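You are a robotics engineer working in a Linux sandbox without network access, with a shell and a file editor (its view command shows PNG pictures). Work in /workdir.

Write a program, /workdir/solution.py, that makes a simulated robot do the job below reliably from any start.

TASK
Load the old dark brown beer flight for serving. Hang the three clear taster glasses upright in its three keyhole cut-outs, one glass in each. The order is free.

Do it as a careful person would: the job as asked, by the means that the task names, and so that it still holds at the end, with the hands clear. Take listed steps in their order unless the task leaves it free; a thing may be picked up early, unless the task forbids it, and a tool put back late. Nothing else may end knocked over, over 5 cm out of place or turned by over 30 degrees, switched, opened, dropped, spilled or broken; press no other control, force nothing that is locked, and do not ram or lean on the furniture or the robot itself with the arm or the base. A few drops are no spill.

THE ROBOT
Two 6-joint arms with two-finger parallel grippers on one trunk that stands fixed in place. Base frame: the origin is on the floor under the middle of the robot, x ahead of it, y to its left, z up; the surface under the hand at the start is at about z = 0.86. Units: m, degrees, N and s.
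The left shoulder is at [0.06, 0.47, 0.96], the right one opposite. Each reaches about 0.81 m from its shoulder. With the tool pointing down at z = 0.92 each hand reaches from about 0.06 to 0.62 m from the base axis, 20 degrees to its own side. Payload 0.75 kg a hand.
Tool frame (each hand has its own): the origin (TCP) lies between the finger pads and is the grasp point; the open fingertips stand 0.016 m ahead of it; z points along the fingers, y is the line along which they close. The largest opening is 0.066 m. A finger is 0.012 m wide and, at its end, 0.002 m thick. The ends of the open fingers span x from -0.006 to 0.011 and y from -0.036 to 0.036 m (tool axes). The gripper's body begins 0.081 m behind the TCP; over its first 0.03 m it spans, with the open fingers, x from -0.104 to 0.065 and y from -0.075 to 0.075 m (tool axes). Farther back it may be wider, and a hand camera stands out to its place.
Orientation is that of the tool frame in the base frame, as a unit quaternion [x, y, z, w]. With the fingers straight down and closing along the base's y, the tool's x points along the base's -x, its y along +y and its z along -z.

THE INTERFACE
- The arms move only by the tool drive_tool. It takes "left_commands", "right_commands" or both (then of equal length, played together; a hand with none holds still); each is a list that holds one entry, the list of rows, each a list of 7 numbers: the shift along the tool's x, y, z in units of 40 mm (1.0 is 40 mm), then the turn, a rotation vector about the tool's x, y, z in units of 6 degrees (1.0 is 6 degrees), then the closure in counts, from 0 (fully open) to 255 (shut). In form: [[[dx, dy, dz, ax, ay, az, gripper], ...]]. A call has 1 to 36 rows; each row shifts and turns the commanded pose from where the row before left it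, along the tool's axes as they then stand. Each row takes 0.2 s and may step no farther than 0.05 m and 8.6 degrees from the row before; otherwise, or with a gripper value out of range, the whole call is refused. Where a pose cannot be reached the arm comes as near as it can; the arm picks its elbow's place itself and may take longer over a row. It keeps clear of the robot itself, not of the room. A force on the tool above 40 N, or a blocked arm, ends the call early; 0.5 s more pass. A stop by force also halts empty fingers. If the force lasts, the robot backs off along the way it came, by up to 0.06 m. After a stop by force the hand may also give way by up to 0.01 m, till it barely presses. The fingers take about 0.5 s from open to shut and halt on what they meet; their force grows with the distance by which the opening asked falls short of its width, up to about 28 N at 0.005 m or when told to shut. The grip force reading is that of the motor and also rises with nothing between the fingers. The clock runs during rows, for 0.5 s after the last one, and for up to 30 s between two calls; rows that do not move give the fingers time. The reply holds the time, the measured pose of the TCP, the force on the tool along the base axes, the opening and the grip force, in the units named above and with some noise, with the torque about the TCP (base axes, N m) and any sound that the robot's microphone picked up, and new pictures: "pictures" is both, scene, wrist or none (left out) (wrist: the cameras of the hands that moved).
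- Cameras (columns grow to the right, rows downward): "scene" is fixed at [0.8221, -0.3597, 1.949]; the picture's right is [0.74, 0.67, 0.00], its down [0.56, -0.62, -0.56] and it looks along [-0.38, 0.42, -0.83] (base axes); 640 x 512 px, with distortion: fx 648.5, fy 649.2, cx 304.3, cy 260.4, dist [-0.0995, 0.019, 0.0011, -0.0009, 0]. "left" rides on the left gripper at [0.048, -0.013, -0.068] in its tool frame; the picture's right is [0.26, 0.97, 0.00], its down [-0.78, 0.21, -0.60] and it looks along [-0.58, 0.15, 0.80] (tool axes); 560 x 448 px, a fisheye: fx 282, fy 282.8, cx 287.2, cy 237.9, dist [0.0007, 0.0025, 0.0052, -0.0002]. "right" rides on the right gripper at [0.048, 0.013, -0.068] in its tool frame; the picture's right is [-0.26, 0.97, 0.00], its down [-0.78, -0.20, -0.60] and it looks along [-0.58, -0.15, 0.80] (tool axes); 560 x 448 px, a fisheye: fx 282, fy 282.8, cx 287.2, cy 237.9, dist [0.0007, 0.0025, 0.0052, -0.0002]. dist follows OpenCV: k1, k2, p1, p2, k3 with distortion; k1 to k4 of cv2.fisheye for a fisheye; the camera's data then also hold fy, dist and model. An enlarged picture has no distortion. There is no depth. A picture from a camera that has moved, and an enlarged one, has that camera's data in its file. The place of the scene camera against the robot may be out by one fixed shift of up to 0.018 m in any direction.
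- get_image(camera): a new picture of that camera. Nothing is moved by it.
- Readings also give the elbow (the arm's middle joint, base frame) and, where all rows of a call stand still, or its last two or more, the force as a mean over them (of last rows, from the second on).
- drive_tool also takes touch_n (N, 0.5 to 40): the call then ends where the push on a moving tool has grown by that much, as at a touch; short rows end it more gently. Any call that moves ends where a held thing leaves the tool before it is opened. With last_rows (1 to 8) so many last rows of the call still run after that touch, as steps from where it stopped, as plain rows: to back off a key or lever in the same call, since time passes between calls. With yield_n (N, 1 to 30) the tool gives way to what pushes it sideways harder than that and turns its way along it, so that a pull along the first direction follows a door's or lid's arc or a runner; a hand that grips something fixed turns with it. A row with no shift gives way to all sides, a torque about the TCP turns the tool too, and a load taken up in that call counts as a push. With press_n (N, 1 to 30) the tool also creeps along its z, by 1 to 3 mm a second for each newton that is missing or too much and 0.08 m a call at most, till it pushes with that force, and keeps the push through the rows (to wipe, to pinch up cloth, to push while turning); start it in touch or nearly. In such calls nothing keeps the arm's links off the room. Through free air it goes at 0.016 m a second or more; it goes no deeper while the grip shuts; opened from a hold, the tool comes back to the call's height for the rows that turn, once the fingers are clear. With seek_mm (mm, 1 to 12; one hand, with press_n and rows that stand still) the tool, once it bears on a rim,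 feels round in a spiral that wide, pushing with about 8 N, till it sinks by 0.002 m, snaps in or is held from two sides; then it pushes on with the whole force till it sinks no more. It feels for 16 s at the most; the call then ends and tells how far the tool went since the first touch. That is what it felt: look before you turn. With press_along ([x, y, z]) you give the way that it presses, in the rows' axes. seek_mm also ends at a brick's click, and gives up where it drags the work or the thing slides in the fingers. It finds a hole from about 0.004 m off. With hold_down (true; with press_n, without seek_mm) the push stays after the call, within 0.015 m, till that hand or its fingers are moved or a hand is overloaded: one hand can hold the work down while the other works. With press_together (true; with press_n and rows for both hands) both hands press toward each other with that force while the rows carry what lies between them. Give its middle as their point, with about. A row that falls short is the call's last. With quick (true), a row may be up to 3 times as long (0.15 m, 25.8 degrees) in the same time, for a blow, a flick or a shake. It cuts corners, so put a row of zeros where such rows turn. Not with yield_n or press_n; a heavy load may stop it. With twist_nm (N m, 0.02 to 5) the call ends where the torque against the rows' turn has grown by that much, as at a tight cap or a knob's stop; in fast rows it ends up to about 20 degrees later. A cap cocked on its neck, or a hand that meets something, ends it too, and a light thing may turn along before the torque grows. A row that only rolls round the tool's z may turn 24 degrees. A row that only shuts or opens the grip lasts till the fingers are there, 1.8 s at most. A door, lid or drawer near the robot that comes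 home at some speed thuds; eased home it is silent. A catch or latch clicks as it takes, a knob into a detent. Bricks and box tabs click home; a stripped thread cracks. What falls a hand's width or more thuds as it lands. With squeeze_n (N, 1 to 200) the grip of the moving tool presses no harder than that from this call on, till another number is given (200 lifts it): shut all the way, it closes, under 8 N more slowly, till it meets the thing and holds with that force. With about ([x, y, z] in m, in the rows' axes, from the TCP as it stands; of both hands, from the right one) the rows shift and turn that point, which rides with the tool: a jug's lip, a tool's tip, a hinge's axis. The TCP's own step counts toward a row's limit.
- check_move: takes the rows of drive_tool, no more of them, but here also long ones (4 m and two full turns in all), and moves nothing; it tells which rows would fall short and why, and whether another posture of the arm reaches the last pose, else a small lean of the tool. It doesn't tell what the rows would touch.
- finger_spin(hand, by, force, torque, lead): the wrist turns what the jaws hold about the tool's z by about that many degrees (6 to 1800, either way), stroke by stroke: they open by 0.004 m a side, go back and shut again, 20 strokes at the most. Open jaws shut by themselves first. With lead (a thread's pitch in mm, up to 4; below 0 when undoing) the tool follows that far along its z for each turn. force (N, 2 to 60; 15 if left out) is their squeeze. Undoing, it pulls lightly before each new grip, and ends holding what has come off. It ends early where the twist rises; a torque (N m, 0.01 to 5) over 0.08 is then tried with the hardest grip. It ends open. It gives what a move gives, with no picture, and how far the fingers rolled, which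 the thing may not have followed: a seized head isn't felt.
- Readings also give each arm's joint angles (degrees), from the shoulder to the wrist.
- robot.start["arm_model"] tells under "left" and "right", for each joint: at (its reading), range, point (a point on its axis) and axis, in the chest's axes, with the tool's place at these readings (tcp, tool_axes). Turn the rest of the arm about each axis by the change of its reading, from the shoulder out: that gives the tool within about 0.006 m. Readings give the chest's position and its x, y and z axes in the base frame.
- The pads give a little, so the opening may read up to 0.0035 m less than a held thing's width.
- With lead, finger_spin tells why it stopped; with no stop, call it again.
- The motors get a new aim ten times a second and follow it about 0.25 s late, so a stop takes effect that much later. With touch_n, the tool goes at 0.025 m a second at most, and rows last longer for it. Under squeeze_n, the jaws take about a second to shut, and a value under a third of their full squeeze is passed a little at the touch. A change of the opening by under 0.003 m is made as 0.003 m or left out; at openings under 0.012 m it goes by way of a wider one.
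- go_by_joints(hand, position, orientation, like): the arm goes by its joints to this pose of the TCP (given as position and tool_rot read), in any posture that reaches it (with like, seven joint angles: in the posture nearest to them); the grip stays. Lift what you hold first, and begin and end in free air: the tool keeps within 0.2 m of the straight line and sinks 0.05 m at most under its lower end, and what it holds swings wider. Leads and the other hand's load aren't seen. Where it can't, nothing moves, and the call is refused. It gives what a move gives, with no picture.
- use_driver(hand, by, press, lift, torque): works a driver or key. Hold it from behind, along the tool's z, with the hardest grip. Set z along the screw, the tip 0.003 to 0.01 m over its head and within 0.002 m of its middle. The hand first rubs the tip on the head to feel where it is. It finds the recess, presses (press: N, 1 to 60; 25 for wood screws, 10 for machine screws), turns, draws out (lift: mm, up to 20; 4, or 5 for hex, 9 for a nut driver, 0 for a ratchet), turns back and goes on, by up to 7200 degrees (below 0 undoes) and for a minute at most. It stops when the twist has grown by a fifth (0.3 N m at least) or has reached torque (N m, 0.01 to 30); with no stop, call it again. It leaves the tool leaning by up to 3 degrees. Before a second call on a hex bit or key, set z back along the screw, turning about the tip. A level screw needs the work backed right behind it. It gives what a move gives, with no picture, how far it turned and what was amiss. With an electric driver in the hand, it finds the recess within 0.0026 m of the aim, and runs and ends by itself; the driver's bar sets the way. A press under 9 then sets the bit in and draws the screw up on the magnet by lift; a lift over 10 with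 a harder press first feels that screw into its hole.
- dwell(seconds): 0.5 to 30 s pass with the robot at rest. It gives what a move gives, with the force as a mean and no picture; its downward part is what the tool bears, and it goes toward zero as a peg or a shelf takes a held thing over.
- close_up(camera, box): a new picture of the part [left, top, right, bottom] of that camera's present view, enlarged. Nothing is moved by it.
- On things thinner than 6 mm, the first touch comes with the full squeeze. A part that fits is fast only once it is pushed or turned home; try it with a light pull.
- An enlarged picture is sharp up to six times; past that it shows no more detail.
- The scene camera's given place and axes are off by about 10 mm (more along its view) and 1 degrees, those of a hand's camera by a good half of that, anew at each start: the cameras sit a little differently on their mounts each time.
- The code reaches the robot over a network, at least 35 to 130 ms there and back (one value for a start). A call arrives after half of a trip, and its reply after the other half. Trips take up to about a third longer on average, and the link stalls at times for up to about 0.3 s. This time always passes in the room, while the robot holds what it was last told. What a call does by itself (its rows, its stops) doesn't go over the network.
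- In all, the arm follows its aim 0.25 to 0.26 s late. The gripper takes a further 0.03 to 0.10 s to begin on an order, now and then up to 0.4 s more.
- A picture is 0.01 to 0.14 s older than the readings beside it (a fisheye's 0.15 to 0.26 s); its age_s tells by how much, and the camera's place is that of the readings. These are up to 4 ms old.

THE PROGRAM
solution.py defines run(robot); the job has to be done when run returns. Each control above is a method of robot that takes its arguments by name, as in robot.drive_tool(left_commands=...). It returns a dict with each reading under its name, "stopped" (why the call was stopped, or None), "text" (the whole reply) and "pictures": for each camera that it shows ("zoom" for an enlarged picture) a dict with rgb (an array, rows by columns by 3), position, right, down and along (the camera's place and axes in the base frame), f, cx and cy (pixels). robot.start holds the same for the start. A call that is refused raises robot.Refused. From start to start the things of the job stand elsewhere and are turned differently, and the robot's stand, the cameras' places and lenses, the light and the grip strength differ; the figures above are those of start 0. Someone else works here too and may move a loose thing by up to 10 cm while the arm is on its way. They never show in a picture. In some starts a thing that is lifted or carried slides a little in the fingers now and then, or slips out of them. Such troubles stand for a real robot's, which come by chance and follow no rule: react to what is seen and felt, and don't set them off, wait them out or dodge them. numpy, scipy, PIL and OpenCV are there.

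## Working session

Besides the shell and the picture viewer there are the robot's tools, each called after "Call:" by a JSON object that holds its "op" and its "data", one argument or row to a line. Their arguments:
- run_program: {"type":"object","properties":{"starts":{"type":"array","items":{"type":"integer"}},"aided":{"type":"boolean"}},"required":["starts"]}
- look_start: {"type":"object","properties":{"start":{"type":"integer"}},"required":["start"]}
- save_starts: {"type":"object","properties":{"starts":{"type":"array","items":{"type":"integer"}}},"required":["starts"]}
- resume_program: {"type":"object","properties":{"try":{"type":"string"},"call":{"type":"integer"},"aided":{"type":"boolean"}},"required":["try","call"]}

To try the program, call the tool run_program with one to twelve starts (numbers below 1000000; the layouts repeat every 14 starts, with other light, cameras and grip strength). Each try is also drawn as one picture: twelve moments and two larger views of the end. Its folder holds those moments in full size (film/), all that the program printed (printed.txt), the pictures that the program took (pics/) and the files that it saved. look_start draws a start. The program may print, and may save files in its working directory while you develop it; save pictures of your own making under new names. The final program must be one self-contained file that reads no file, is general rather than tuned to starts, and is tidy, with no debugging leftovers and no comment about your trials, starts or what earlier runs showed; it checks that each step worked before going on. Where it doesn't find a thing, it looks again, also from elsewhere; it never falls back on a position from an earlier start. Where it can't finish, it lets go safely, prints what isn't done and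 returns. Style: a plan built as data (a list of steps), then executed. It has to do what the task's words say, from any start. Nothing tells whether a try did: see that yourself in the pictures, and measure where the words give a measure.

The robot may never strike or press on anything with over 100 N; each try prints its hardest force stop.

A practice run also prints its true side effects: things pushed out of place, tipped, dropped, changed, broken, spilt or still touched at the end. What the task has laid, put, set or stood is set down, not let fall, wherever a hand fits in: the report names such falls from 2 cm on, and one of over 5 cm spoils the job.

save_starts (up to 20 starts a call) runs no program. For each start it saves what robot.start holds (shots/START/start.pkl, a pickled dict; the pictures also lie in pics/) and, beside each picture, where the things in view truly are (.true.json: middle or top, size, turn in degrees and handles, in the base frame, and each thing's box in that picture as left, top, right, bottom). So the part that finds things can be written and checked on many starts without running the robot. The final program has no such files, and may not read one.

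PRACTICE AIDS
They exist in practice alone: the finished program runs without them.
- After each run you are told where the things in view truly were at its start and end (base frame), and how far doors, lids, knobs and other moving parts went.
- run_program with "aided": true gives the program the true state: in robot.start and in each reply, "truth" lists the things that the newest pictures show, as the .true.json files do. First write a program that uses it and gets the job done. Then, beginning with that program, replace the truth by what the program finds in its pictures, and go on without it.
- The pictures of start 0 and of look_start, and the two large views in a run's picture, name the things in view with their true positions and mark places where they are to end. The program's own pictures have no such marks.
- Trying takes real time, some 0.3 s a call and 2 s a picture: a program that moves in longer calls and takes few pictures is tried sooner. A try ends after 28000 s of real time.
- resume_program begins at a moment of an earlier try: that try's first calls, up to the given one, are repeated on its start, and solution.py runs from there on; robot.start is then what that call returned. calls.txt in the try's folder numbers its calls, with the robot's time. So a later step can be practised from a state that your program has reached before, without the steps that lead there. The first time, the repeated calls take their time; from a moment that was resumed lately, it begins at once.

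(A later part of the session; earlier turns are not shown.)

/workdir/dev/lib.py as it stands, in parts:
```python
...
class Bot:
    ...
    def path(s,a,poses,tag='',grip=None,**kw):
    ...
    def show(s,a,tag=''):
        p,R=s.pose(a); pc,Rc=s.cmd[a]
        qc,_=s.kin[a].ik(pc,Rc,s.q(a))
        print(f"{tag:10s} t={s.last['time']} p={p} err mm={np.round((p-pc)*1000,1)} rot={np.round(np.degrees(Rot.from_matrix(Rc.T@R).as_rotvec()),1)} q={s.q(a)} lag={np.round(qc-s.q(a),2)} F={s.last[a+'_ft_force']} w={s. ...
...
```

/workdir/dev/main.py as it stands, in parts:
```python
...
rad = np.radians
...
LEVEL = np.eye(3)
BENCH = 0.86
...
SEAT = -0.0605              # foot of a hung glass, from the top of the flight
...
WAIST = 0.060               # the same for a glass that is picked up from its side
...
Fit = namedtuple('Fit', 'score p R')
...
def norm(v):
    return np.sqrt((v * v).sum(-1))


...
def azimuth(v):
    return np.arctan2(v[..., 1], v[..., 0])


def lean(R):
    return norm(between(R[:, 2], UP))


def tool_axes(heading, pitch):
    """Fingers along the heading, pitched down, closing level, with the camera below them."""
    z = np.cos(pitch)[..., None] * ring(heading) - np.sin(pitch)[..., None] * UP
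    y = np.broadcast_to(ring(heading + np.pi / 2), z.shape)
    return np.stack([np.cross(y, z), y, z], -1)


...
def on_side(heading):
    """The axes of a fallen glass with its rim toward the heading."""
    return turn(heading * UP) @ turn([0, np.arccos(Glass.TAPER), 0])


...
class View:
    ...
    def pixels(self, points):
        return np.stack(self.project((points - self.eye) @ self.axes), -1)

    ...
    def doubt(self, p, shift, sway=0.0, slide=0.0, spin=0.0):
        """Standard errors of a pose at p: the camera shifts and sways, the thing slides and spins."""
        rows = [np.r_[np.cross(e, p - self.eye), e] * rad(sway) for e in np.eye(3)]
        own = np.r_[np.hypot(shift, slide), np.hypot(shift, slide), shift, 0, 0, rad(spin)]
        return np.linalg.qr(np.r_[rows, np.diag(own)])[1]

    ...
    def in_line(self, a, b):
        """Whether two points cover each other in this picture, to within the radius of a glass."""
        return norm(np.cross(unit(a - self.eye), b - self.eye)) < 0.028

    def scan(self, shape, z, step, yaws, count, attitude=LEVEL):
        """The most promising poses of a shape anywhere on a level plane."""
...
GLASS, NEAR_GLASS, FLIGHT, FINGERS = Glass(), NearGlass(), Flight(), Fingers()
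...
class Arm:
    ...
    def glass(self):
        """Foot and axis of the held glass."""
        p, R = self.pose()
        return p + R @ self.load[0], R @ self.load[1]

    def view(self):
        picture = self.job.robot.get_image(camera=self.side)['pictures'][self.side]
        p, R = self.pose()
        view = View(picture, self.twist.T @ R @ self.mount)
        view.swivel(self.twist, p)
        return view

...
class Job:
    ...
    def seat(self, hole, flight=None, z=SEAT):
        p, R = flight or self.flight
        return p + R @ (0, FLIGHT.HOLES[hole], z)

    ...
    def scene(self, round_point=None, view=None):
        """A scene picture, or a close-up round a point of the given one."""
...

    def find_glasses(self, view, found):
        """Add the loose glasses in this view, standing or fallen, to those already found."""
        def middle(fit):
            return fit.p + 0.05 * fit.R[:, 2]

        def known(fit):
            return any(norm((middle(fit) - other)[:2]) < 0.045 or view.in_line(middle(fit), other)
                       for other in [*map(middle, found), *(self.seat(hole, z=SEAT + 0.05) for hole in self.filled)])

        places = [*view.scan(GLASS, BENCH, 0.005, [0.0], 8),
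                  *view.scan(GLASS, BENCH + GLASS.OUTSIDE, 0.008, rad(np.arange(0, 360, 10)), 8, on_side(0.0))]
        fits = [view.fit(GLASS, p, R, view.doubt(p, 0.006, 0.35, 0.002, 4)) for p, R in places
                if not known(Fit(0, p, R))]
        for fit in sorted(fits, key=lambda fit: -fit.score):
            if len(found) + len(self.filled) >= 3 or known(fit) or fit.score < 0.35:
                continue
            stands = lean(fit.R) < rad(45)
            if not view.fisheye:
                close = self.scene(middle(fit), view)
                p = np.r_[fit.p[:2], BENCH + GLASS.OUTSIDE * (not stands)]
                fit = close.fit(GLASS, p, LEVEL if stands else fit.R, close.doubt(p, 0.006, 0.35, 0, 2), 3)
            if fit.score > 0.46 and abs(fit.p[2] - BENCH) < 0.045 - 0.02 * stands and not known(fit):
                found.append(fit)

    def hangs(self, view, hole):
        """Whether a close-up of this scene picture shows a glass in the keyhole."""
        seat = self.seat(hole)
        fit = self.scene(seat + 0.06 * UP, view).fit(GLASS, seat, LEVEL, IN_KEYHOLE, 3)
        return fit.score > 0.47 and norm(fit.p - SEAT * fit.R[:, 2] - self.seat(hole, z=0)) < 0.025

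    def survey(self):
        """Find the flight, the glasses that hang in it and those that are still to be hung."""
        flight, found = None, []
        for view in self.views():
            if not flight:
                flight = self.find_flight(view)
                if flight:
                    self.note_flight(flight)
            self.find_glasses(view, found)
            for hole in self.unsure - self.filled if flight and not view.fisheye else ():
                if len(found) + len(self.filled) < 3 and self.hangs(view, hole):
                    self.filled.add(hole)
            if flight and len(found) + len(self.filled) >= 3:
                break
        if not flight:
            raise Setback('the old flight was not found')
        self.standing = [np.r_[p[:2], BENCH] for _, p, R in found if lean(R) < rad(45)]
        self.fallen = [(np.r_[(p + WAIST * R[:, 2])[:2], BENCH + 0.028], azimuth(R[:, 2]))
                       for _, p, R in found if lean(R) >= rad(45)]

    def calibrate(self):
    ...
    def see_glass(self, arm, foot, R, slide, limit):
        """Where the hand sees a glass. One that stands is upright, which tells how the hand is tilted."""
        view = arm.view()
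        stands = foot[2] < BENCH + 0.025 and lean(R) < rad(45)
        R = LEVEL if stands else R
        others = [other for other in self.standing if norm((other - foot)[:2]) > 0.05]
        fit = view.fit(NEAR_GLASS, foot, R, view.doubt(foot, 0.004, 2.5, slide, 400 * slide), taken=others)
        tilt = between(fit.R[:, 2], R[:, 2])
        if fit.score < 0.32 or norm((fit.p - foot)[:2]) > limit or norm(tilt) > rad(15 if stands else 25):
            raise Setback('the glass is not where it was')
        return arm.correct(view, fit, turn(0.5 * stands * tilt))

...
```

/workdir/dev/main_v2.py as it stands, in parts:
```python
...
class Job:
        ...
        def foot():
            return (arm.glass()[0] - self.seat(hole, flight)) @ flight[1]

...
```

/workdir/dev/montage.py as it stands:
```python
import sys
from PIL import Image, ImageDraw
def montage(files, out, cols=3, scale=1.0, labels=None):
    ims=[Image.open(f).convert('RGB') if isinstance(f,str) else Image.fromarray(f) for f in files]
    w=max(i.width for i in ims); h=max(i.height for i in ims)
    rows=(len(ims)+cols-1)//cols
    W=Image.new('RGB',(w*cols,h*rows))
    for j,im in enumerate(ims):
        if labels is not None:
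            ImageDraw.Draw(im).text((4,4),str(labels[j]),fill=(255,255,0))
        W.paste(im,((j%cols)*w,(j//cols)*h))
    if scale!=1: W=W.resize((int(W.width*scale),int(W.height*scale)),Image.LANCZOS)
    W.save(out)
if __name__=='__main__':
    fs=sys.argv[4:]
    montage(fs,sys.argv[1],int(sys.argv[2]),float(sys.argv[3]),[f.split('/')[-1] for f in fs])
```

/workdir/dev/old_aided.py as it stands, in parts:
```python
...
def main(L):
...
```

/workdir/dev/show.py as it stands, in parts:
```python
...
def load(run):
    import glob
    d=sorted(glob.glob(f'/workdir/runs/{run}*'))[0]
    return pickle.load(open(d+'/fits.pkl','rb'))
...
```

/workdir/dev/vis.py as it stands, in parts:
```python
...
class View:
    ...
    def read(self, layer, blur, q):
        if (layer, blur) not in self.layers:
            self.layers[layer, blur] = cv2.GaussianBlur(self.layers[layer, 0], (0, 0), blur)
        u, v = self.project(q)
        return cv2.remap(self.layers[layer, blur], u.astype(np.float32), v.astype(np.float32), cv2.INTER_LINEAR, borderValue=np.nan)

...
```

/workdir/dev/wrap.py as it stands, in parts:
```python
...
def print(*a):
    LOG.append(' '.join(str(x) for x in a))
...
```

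View /tmp/m.png

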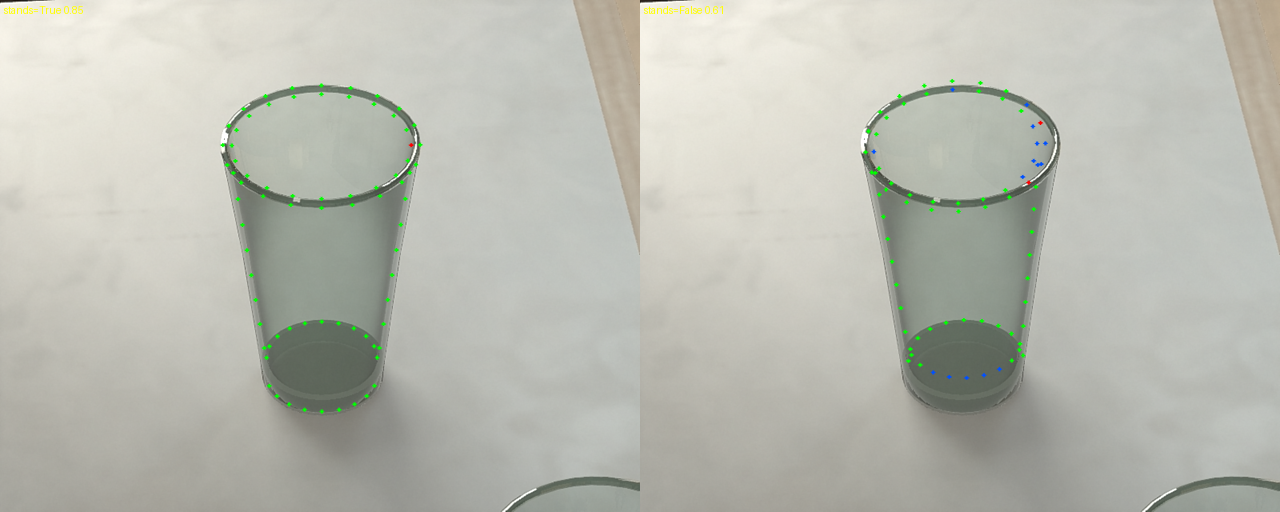

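```bash
cd /workdir; python - <<'E'
s=open('dev/main.py').read()
def rep(a,b):
    global s
    assert s.count(a)==1,(s.count(a),a)
    s=s.replace(a,b)
old=s[s.index('    def find_glasses(self'):s.index('    def hangs(self')]
new='''    def judge(self, view, fits):
        """Choose between the readings of one glass: from afar, one that stands and one that lies can look alike."""
        def sharpen(fit):
            p = np.r_[fit.p[:2], BENCH + GLASS.OUTSIDE * lies(fit.R)]
            return close.fit(GLASS, p, fit.R if lies(fit.R) else LEVEL, close.doubt(p, 0.006, 0.35, 0, 2), 3)

        def trust(fit):
            failed = [step.place for step in self.failures if step.action == ('pick_up' if lies(fit.R) else 'fetch')]
            return fit.score - 0.06 * sum(norm((place - centre(fit))[:2]) < 0.04 for place in failed)

        if not view.fisheye:
            close = self.scene(centre(fits[0]), view)
            fits = map(sharpen, fits)
        return max(fits, key=trust)

    def find_glasses(self, view, found):
        """Add the loose glasses in this view, standing or fallen, to those already found."""
        def known(fit):
            return any(norm((centre(fit) - other)[:2]) < 0.045 or view.in_line(centre(fit), other)
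                       for other in [*map(centre, found), *(self.seat(hole, z=SEAT + 0.05) for hole in self.filled)])

        places = [*view.scan(GLASS, BENCH, 0.005, [0.0], 8),
                  *view.scan(GLASS, BENCH + GLASS.OUTSIDE, 0.008, rad(np.arange(0, 360, 10)), 8, on_side(0.0))]
        fits = [view.fit(GLASS, p, R, view.doubt(p, 0.006, 0.35, 0.002, 4)) for p, R in places
                if not known(Fit(0, p, R))]
        fits.sort(key=lambda fit: -fit.score)
        for first in fits:
            if len(found) + len(self.filled) >= 3 or known(first) or first.score < 0.35:
                continue
            rivals = [fit for fit in fits if lies(fit.R) != lies(first.R) and view.in_line(centre(fit), centre(first))]
            fit = self.judge(view, [first] + rivals[:1])
            if fit.score > 0.46 and abs(fit.p[2] - BENCH) < 0.025 + 0.02 * lies(fit.R) and not known(fit):
                found.append(fit)

'''
rep(old,new)
rep('''def tool_axes(''','''def lies(R):
    return lean(R) > rad(45)


def centre(glass):
    return glass.p + 0.05 * glass.R[:, 2]


def tool_axes(''')
rep("in found if lean(R) < rad(45)]","in found if not lies(R)]")
rep('''        self.fallen = [(np.r_[(p + WAIST * R[:, 2])[:2], BENCH + 0.028], azimuth(R[:, 2]))
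                       for _, p, R in found if lean(R) >= rad(45)]
''','''        self.fallen = [(np.r_[(p + WAIST * R[:, 2])[:2], BENCH + 0.028], azimuth(R[:, 2]))
                       for _, p, R in found if lies(R)]
''')
rep("stands = foot[2] < BENCH + 0.025 and lean(R) < rad(45)","stands = foot[2] < BENCH + 0.025 and not lies(R)")
open('dev/main.py','w').write(s)
E
awk 'length>120{print FNR": "length}' dev/main.py; grep -n "centre" dev/main.py | grep -v "centre(" 
cat > dev/tjudge.py <<'E'
"""replay the first survey of logged runs; print both readings of each glass"""
import sys,pickle,glob; sys.path.insert(0,'dev')
import numpy as np, main as M, show
np.set_printoptions(precision=3,suppress=True)
for d in sorted(sum((glob.glob(f'runs/{a}*/fits.pkl') for a in sys.argv[1:]),[])):
    F=[f for f in pickle.load(open(d,'rb')) if f['up']=='survey' and f['who']=='find_glasses' or f['who']=='sharpen']
    if not F: continue
    n0=F[0]['n']; v=show.view(F[0]); Z=[show.view(f) for f in F if n0<f['n']<n0+5 and 'dist' not in f['picture']]
    T=[t for t in F[0]['truth'] if 'glass' in t['name']]
    job=M.Job.__new__(M.Job); job.filled=set(); job.failures=[]
    job.scene=lambda p,view: min(Z,key=lambda z:M.norm(z.pixels(p)-z.size/2))
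    log=[]; j0=M.Job.judge
    def judge(view,fits):
        both=[j0(job,view,[f]) for f in fits]; log.append((fits,both)); return max(both,key=lambda f:f.score)
    job.judge=judge; found=[]; job.find_glasses(v,found); out=d[5:-9]
    for fits,both in log:
        b=max(both,key=lambda f:f.score); t=min(T,key=lambda t:M.norm(t['centre']-M.centre(b))); e=M.norm(t['centre']-M.centre(b))
        ok=(t['tilt']>45)==M.lies(b.R) and e<0.03; used=any(b is f for f in found)
        out+=' | '+('' if ok else 'WRONG ' if used else 'junk ')+' '.join(f"{'L' if M.lies(f.R) else 'S'}{f.score:.2f}>{g.score:.2f}" for f,g in zip(fits,both))
    print(out,flush=True)
E
(python dev/tjudge.py 017 026 027 > /tmp/a.txt 2>&1 & python dev/tjudge.py 018 019 023 024 016 > /tmp/b.txt 2>&1; wait); cat /tmp/a.txt /tmp/b.txt
```

```text
517:    # The hand as balls in the tool frame: centre and radius.
754:                       for other in [*map(centre, found), *(self.seat(hole, z=SEAT + 0.05) for hole in self.filled)])
1034:        """Open, centre the fingers on a narrow part of the glass, draw them out, and rise."""
017_start14 | S0.69>0.36 L0.27>0.16 | S0.69>0.36 L0.27>0.16 | S0.68>0.36 L0.27>0.16 | S0.67>0.36 L0.27>0.16 | S0.38>0.32 L0.27>0.16
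017_start15 | S0.79>0.30 L0.54>0.23 | S0.79>0.30 L0.54>0.23 | S0.76>0.30 L0.54>0.23 | L0.54>0.23 S0.79>0.30
017_start16 | S0.69>0.00 L0.30>0.00 | S0.68>0.00 L0.30>0.00 | S0.67>0.00 L0.30>0.00 | S0.64>0.00 L0.30>0.00
017_start17 | S0.67>0.00 L0.36>0.00 | S0.66>0.00 L0.36>0.00 | S0.65>0.00 L0.36>0.00 | S0.63>0.00 L0.36>0.00 | S0.60>0.00 L0.36>0.00 | junk S0.38>0.00 L0.36>0.00 | junk L0.36>0.00 S0.67>0.00
017_start18 | S0.71>0.00 L0.39>0.00 | S0.71>0.00 L0.39>0.00 | S0.70>0.00 L0.39>0.00 | S0.67>0.00 L0.39>0.00 | S0.66>0.00 L0.39>0.00 | junk L0.39>0.00 S0.71>0.00
017_start19 | S0.73>0.00 L0.36>0.00 | S0.71>0.00 L0.36>0.00 | S0.68>0.00 L0.36>0.00 | S0.67>0.00 L0.36>0.00 | S0.65>0.00 L0.36>0.00 | junk S0.38>0.00 L0.36>0.00 | junk L0.36>0.00 S0.73>0.00
017_start20 | S0.72>0.00 L0.36>0.00 | S0.72>0.00 L0.36>0.00 | S0.72>0.00 L0.36>0.00 | S0.70>0.00 L0.36>0.00 | junk L0.39>0.00 | junk L0.36>0.00 S0.72>0.00
017_start21 | junk S0.70>0.23 L0.41>0.43 | junk S0.68>0.23 L0.41>0.43 | junk S0.68>0.23 L0.41>0.43 | junk S0.67>0.23 L0.41>0.43 | junk S0.64>0.23 L0.41>0.43 | junk S0.59>0.23 L0.41>0.43 | junk L0.51>0.23 | junk L0.46>0.24 | junk L0.41>0.43 S0.70>0.23 | junk L0.41>0.45
026_start34 | L0.72>0.87 | S0.70>0.81 L0.43>0.40 | S0.69>0.79 L0.42>0.42
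026_start35 | L0.62>0.69 | S0.61>0.72 | S0.49>0.68
026_start36 | S0.76>0.82 L0.52>0.45 | S0.67>0.72 L0.59>0.53 | junk L0.54>0.06 S0.26>0.07 | junk L0.41>0.22 | junk L0.38>0.27 | junk L0.38>0.00 | junk L0.37>0.22
026_start37 | S0.60>0.80 L0.39>0.44 | S0.56>0.66 | S0.54>0.71
026_start40 | S0.64>0.78 | L0.59>0.76 | S0.55>0.69
026_start41 | S0.72>0.76 L0.46>0.39 | S0.71>0.79 L0.58>0.58 | S0.68>0.78 L0.55>0.57
027_start38 | S0.51>0.67 | S0.51>0.64 | S0.50>0.76
027_start39 | S0.70>0.83 L0.44>0.43 | S0.66>0.76 L0.44>0.40 | S0.58>0.68
027_start42 | S0.63>0.69 | S0.61>0.71 | S0.60>0.70
027_start43 | S0.65>0.82 L0.43>0.42 | S0.62>0.71 L0.26>0.34 | S0.60>0.67
027_start44 | S0.62>0.70 L0.25>0.33 | S0.56>0.68 | S0.56>0.71
027_start45 | S0.68>0.80 | S0.61>0.70 | S0.48>0.66
027_start46 | S0.59>0.72 | S0.57>0.74 | S0.53>0.66
027_start49 | S0.71>0.78 L0.61>0.50 | S0.53>0.61 | S0.46>0.61
027_start50 | S0.55>0.72 | S0.52>0.75 L0.32>0.36 | junk L0.43>0.19 S0.35>0.18 | junk L0.43>0.22 | junk L0.41>0.14 | S0.39>0.42 | junk L0.38>0.00 | junk L0.38>0.29 | junk L0.37>0.19 | junk S0.35>0.18 L0.43>0.19
027_start51 | S0.64>0.74 | S0.62>0.69 | S0.51>0.66
027_start53 | S0.65>0.76 L0.37>0.40 | S0.58>0.70 | S0.52>0.70
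018_start22 | S0.67>0.42 L0.30>0.21 | S0.67>0.42 L0.30>0.21 | S0.41>0.72 L0.13>0.20 | S0.38>0.41 L0.30>0.21
018_start23 | S0.74>0.00 L0.41>0.00 | S0.73>0.00 L0.41>0.00 | S0.66>0.00 L0.41>0.00 | junk S0.49>0.00 L0.41>0.00 | junk L0.41>0.00 S0.74>0.00 | junk L0.38>0.00 S0.19>0.00 | junk L0.35>0.00 S0.19>0.00
018_start24 | S0.68>0.00 L0.32>0.00 | S0.68>0.00 L0.32>0.00 | S0.67>0.00 L0.32>0.00 | S0.66>0.00 L0.32>0.00 | S0.66>0.00 L0.32>0.00 | S0.65>0.00 L0.32>0.00
018_start25 | S0.72>0.00 L0.36>0.00 | S0.71>0.00 L0.36>0.00 | S0.71>0.00 L0.36>0.00 | S0.70>0.00 L0.36>0.00 | junk L0.36>0.00 S0.72>0.00
018_start26 | S0.68>0.00 L0.34>0.00 | S0.68>0.00 L0.34>0.00 | S0.67>0.00 L0.34>0.00 | S0.65>0.00 L0.34>0.00 | S0.63>0.00 L0.34>0.00
018_start27 | S0.71>0.00 L0.38>0.00 | S0.71>0.00 L0.38>0.00 | S0.71>0.00 L0.38>0.00 | S0.70>0.00 L0.38>0.00 | S0.59>0.00 L0.38>0.00 | junk L0.38>0.00 S0.71>0.00
018_start28 | S0.71>0.00 L0.36>0.00 | S0.71>0.00 L0.36>0.00 | S0.69>0.00 L0.36>0.00 | S0.69>0.00 L0.36>0.00 | junk L0.36>0.00 S0.71>0.00
018_start29 | S0.71>0.34 L0.39>0.20 | S0.71>0.33 L0.39>0.20 | S0.69>0.33 L0.39>0.20 | junk S0.44>0.34 L0.39>0.20 | L0.39>0.20 S0.71>0.34 | S0.37>0.72
018_start30 | S0.68>0.00 L0.39>0.00 | S0.68>0.00 L0.39>0.00 | S0.66>0.00 L0.39>0.00 | S0.61>0.00 L0.39>0.00 | junk L0.39>0.00 S0.68>0.00 | junk L0.36>0.00 S0.25>0.00 | junk L0.35>0.00 S0.68>0.00
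018_start31 | S0.71>0.00 L0.38>0.00 | S0.70>0.00 L0.38>0.00 | S0.70>0.00 L0.38>0.00 | S0.68>0.00 L0.38>0.00 | S0.66>0.00 L0.38>0.00 | junk L0.38>0.00 S0.71>0.00
018_start32 | S0.67>0.00 L0.32>0.00 | S0.67>0.00 L0.32>0.00 | S0.66>0.00 L0.32>0.00 | S0.66>0.00 L0.32>0.00
018_start33 | S0.73>0.00 L0.38>0.00 | S0.73>0.00 L0.38>0.00 | S0.72>0.00 L0.38>0.00 | S0.68>0.00 L0.38>0.00 | S0.68>0.00 L0.38>0.00 | S0.43>0.00 L0.38>0.00 | S0.41>0.00 L0.38>0.00 | junk L0.38>0.00 S0.73>0.00 | junk L0.36>0.00 S0.73>0.00
019_start30 | L0.63>0.76 | S0.63>0.68 | S0.58>0.68
023_start11 | L0.58>0.75 S0.31>0.27 | S0.57>0.76 L0.54>0.55 | S0.54>0.76 L0.42>0.40
024_start26 | L0.59>0.78 | S0.57>0.64 L0.40>0.34 | S0.56>0.50 L0.31>0.28 | junk L0.41>0.16 S0.25>0.19 | L0.40>0.34 S0.57>0.64
```

```bash
cd /workdir; awk '/PLAN/{exit} {print}' runs/027_start50/log.txt | grep -E "survey" | cut -c1-170 | tail -32; python dev/show.py 027_start50 18 19 20 21 22 23
```

```text
  #18 t=61.6 survey/find_flight Flight s=0.85 d=[ 0.9 -2.7 -3.7] tilt=[-0.2  0. ]
  #18 t=61.6 survey/find_flight Flight s=0.83 d=[ -0.2 -84.4  -7.1] tilt=[-0.4  1. ]
  #18 t=61.6 survey/find_glasses Glass s=0.55 d=[ -7.2   6.7 -17. ] tilt=[-0.2 -0.3] E=[ -4.4   9.4 -17.5] true=[0.382, -0.083, 0.913] 0
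  #18 t=61.6 survey/find_glasses Glass s=0.52 d=[ -5.6   5.2 -14.4] tilt=[-0.1 -0.2] E=[ -3.8   9.  -14.9] true=[0.338, 0.076, 0.913] 0
  #18 t=61.6 survey/find_glasses Glass s=0.39 d=[-2.   6.5 -8.7] tilt=[-0.2 -0.4] E=[-1.2  7.1 -9.2] true=[0.364, 0.184, 0.913] 0
  #18 t=61.6 survey/find_glasses Glass s=0.37 d=[ 0.2 -2.3 -6. ] tilt=[55.6 12.2] E=[283.1 168.9 -31.9] true=[0.364, 0.184, 0.913] 0
  #18 t=61.6 survey/find_glasses Glass s=0.43 d=[ 6.8  3.5 -4.2] tilt=[ 7.2 56.5] E=[333.4 439.2 -30.1] true=[0.364, 0.184, 0.913] 0
  #18 t=61.6 survey/find_glasses Glass s=0.41 d=[ 3.8  0.  -0.5] tilt=[ 36.5 -43.7] E=[349.2 264.  -26.3] true=[0.364, 0.184, 0.913] 0
  #18 t=61.6 survey/find_glasses Glass s=0.38 d=[-3.4  2.7 -3.2] tilt=[-47.7 -31. ] E=[184.9  46.3 -28.8] true=[0.364, 0.184, 0.913] 0
  #18 t=61.6 survey/find_glasses Glass s=0.43 d=[ -3.5  -0.2 -11. ] tilt=[-57.    0.1] E=[368.3 255.9 -37.4] true=[0.364, 0.184, 0.913] 0
  #18 t=61.6 survey/find_glasses Glass s=0.38 d=[ -3.5 -10.3 -19.1] tilt=[-56.8   3.5] E=[392.5  80.9 -44.6] true=[0.364, 0.184, 0.913] 0
  #19 t=61.6 survey/find_glasses Glass s=0.72 d=[ 3.8 -1.7 -9.8] tilt=[-0.2 -0.6] E=[ -0.6   7.5 -10.3] true=[0.382, -0.083, 0.913] 0
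  #20 t=61.6 survey/find_glasses Glass s=0.75 d=[ 4.  -1.8 -7.8] tilt=[-0.3 -0.8] E=[ 0.1  6.6 -8.3] true=[0.338, 0.076, 0.913] 0
  #24 t=61.6 survey/find_glasses Glass s=0.77 d=[ 2.2 -0.5 -6.2] tilt=[-0.4 -0.9] E=[ 0.9  6.1 -6.8] true=[0.364, 0.184, 0.913] 0
```

View /tmp/m.png

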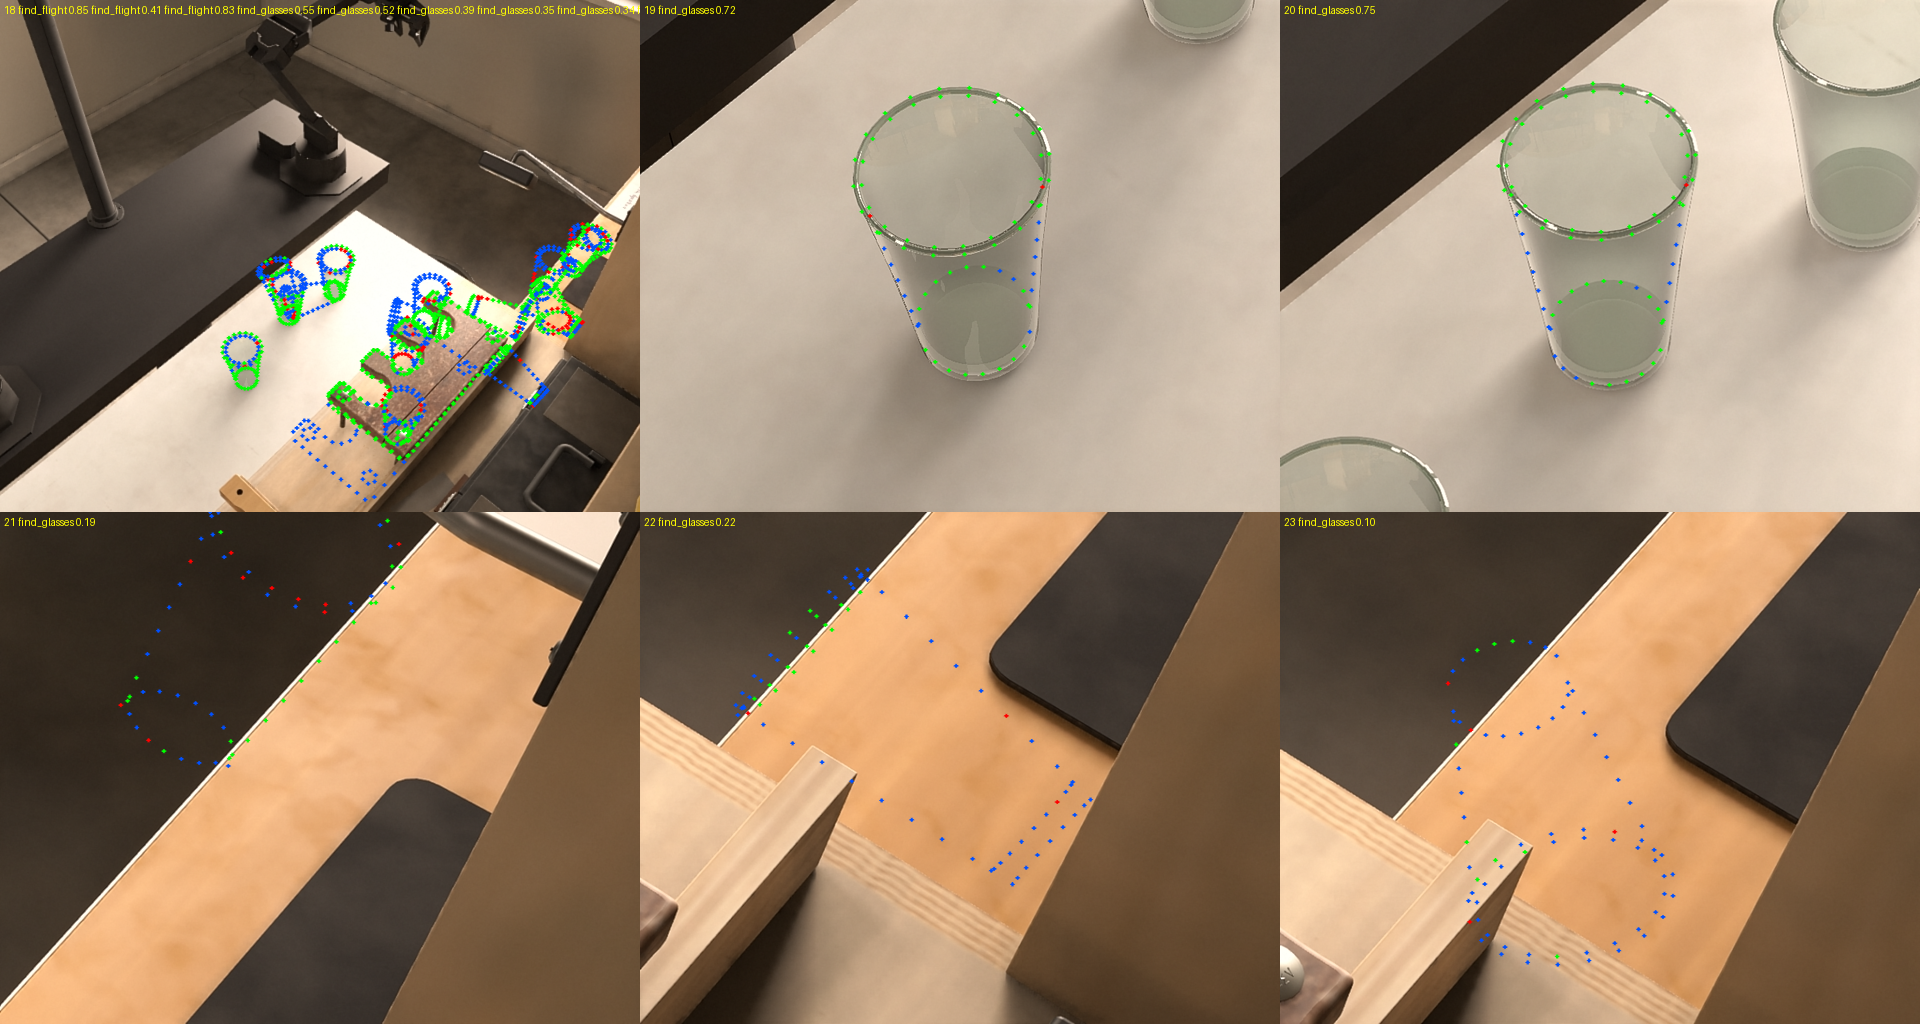

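```bash
cd /workdir; sed -i 's/known(first) or first.score < 0.35:/known(first) or first.score < 0.28:/' dev/main.py; grep -n "first.score" dev/main.py; cp dev/main.py dev/main_v11.py; cp dev/main.py solution.py; md5sum solution.py
```

```text
762:            if len(found) + len(self.filled) >= 3 or known(first) or first.score < 0.28:
d5a080cb17cf316ece21817700dbcd0c  solution.py
```

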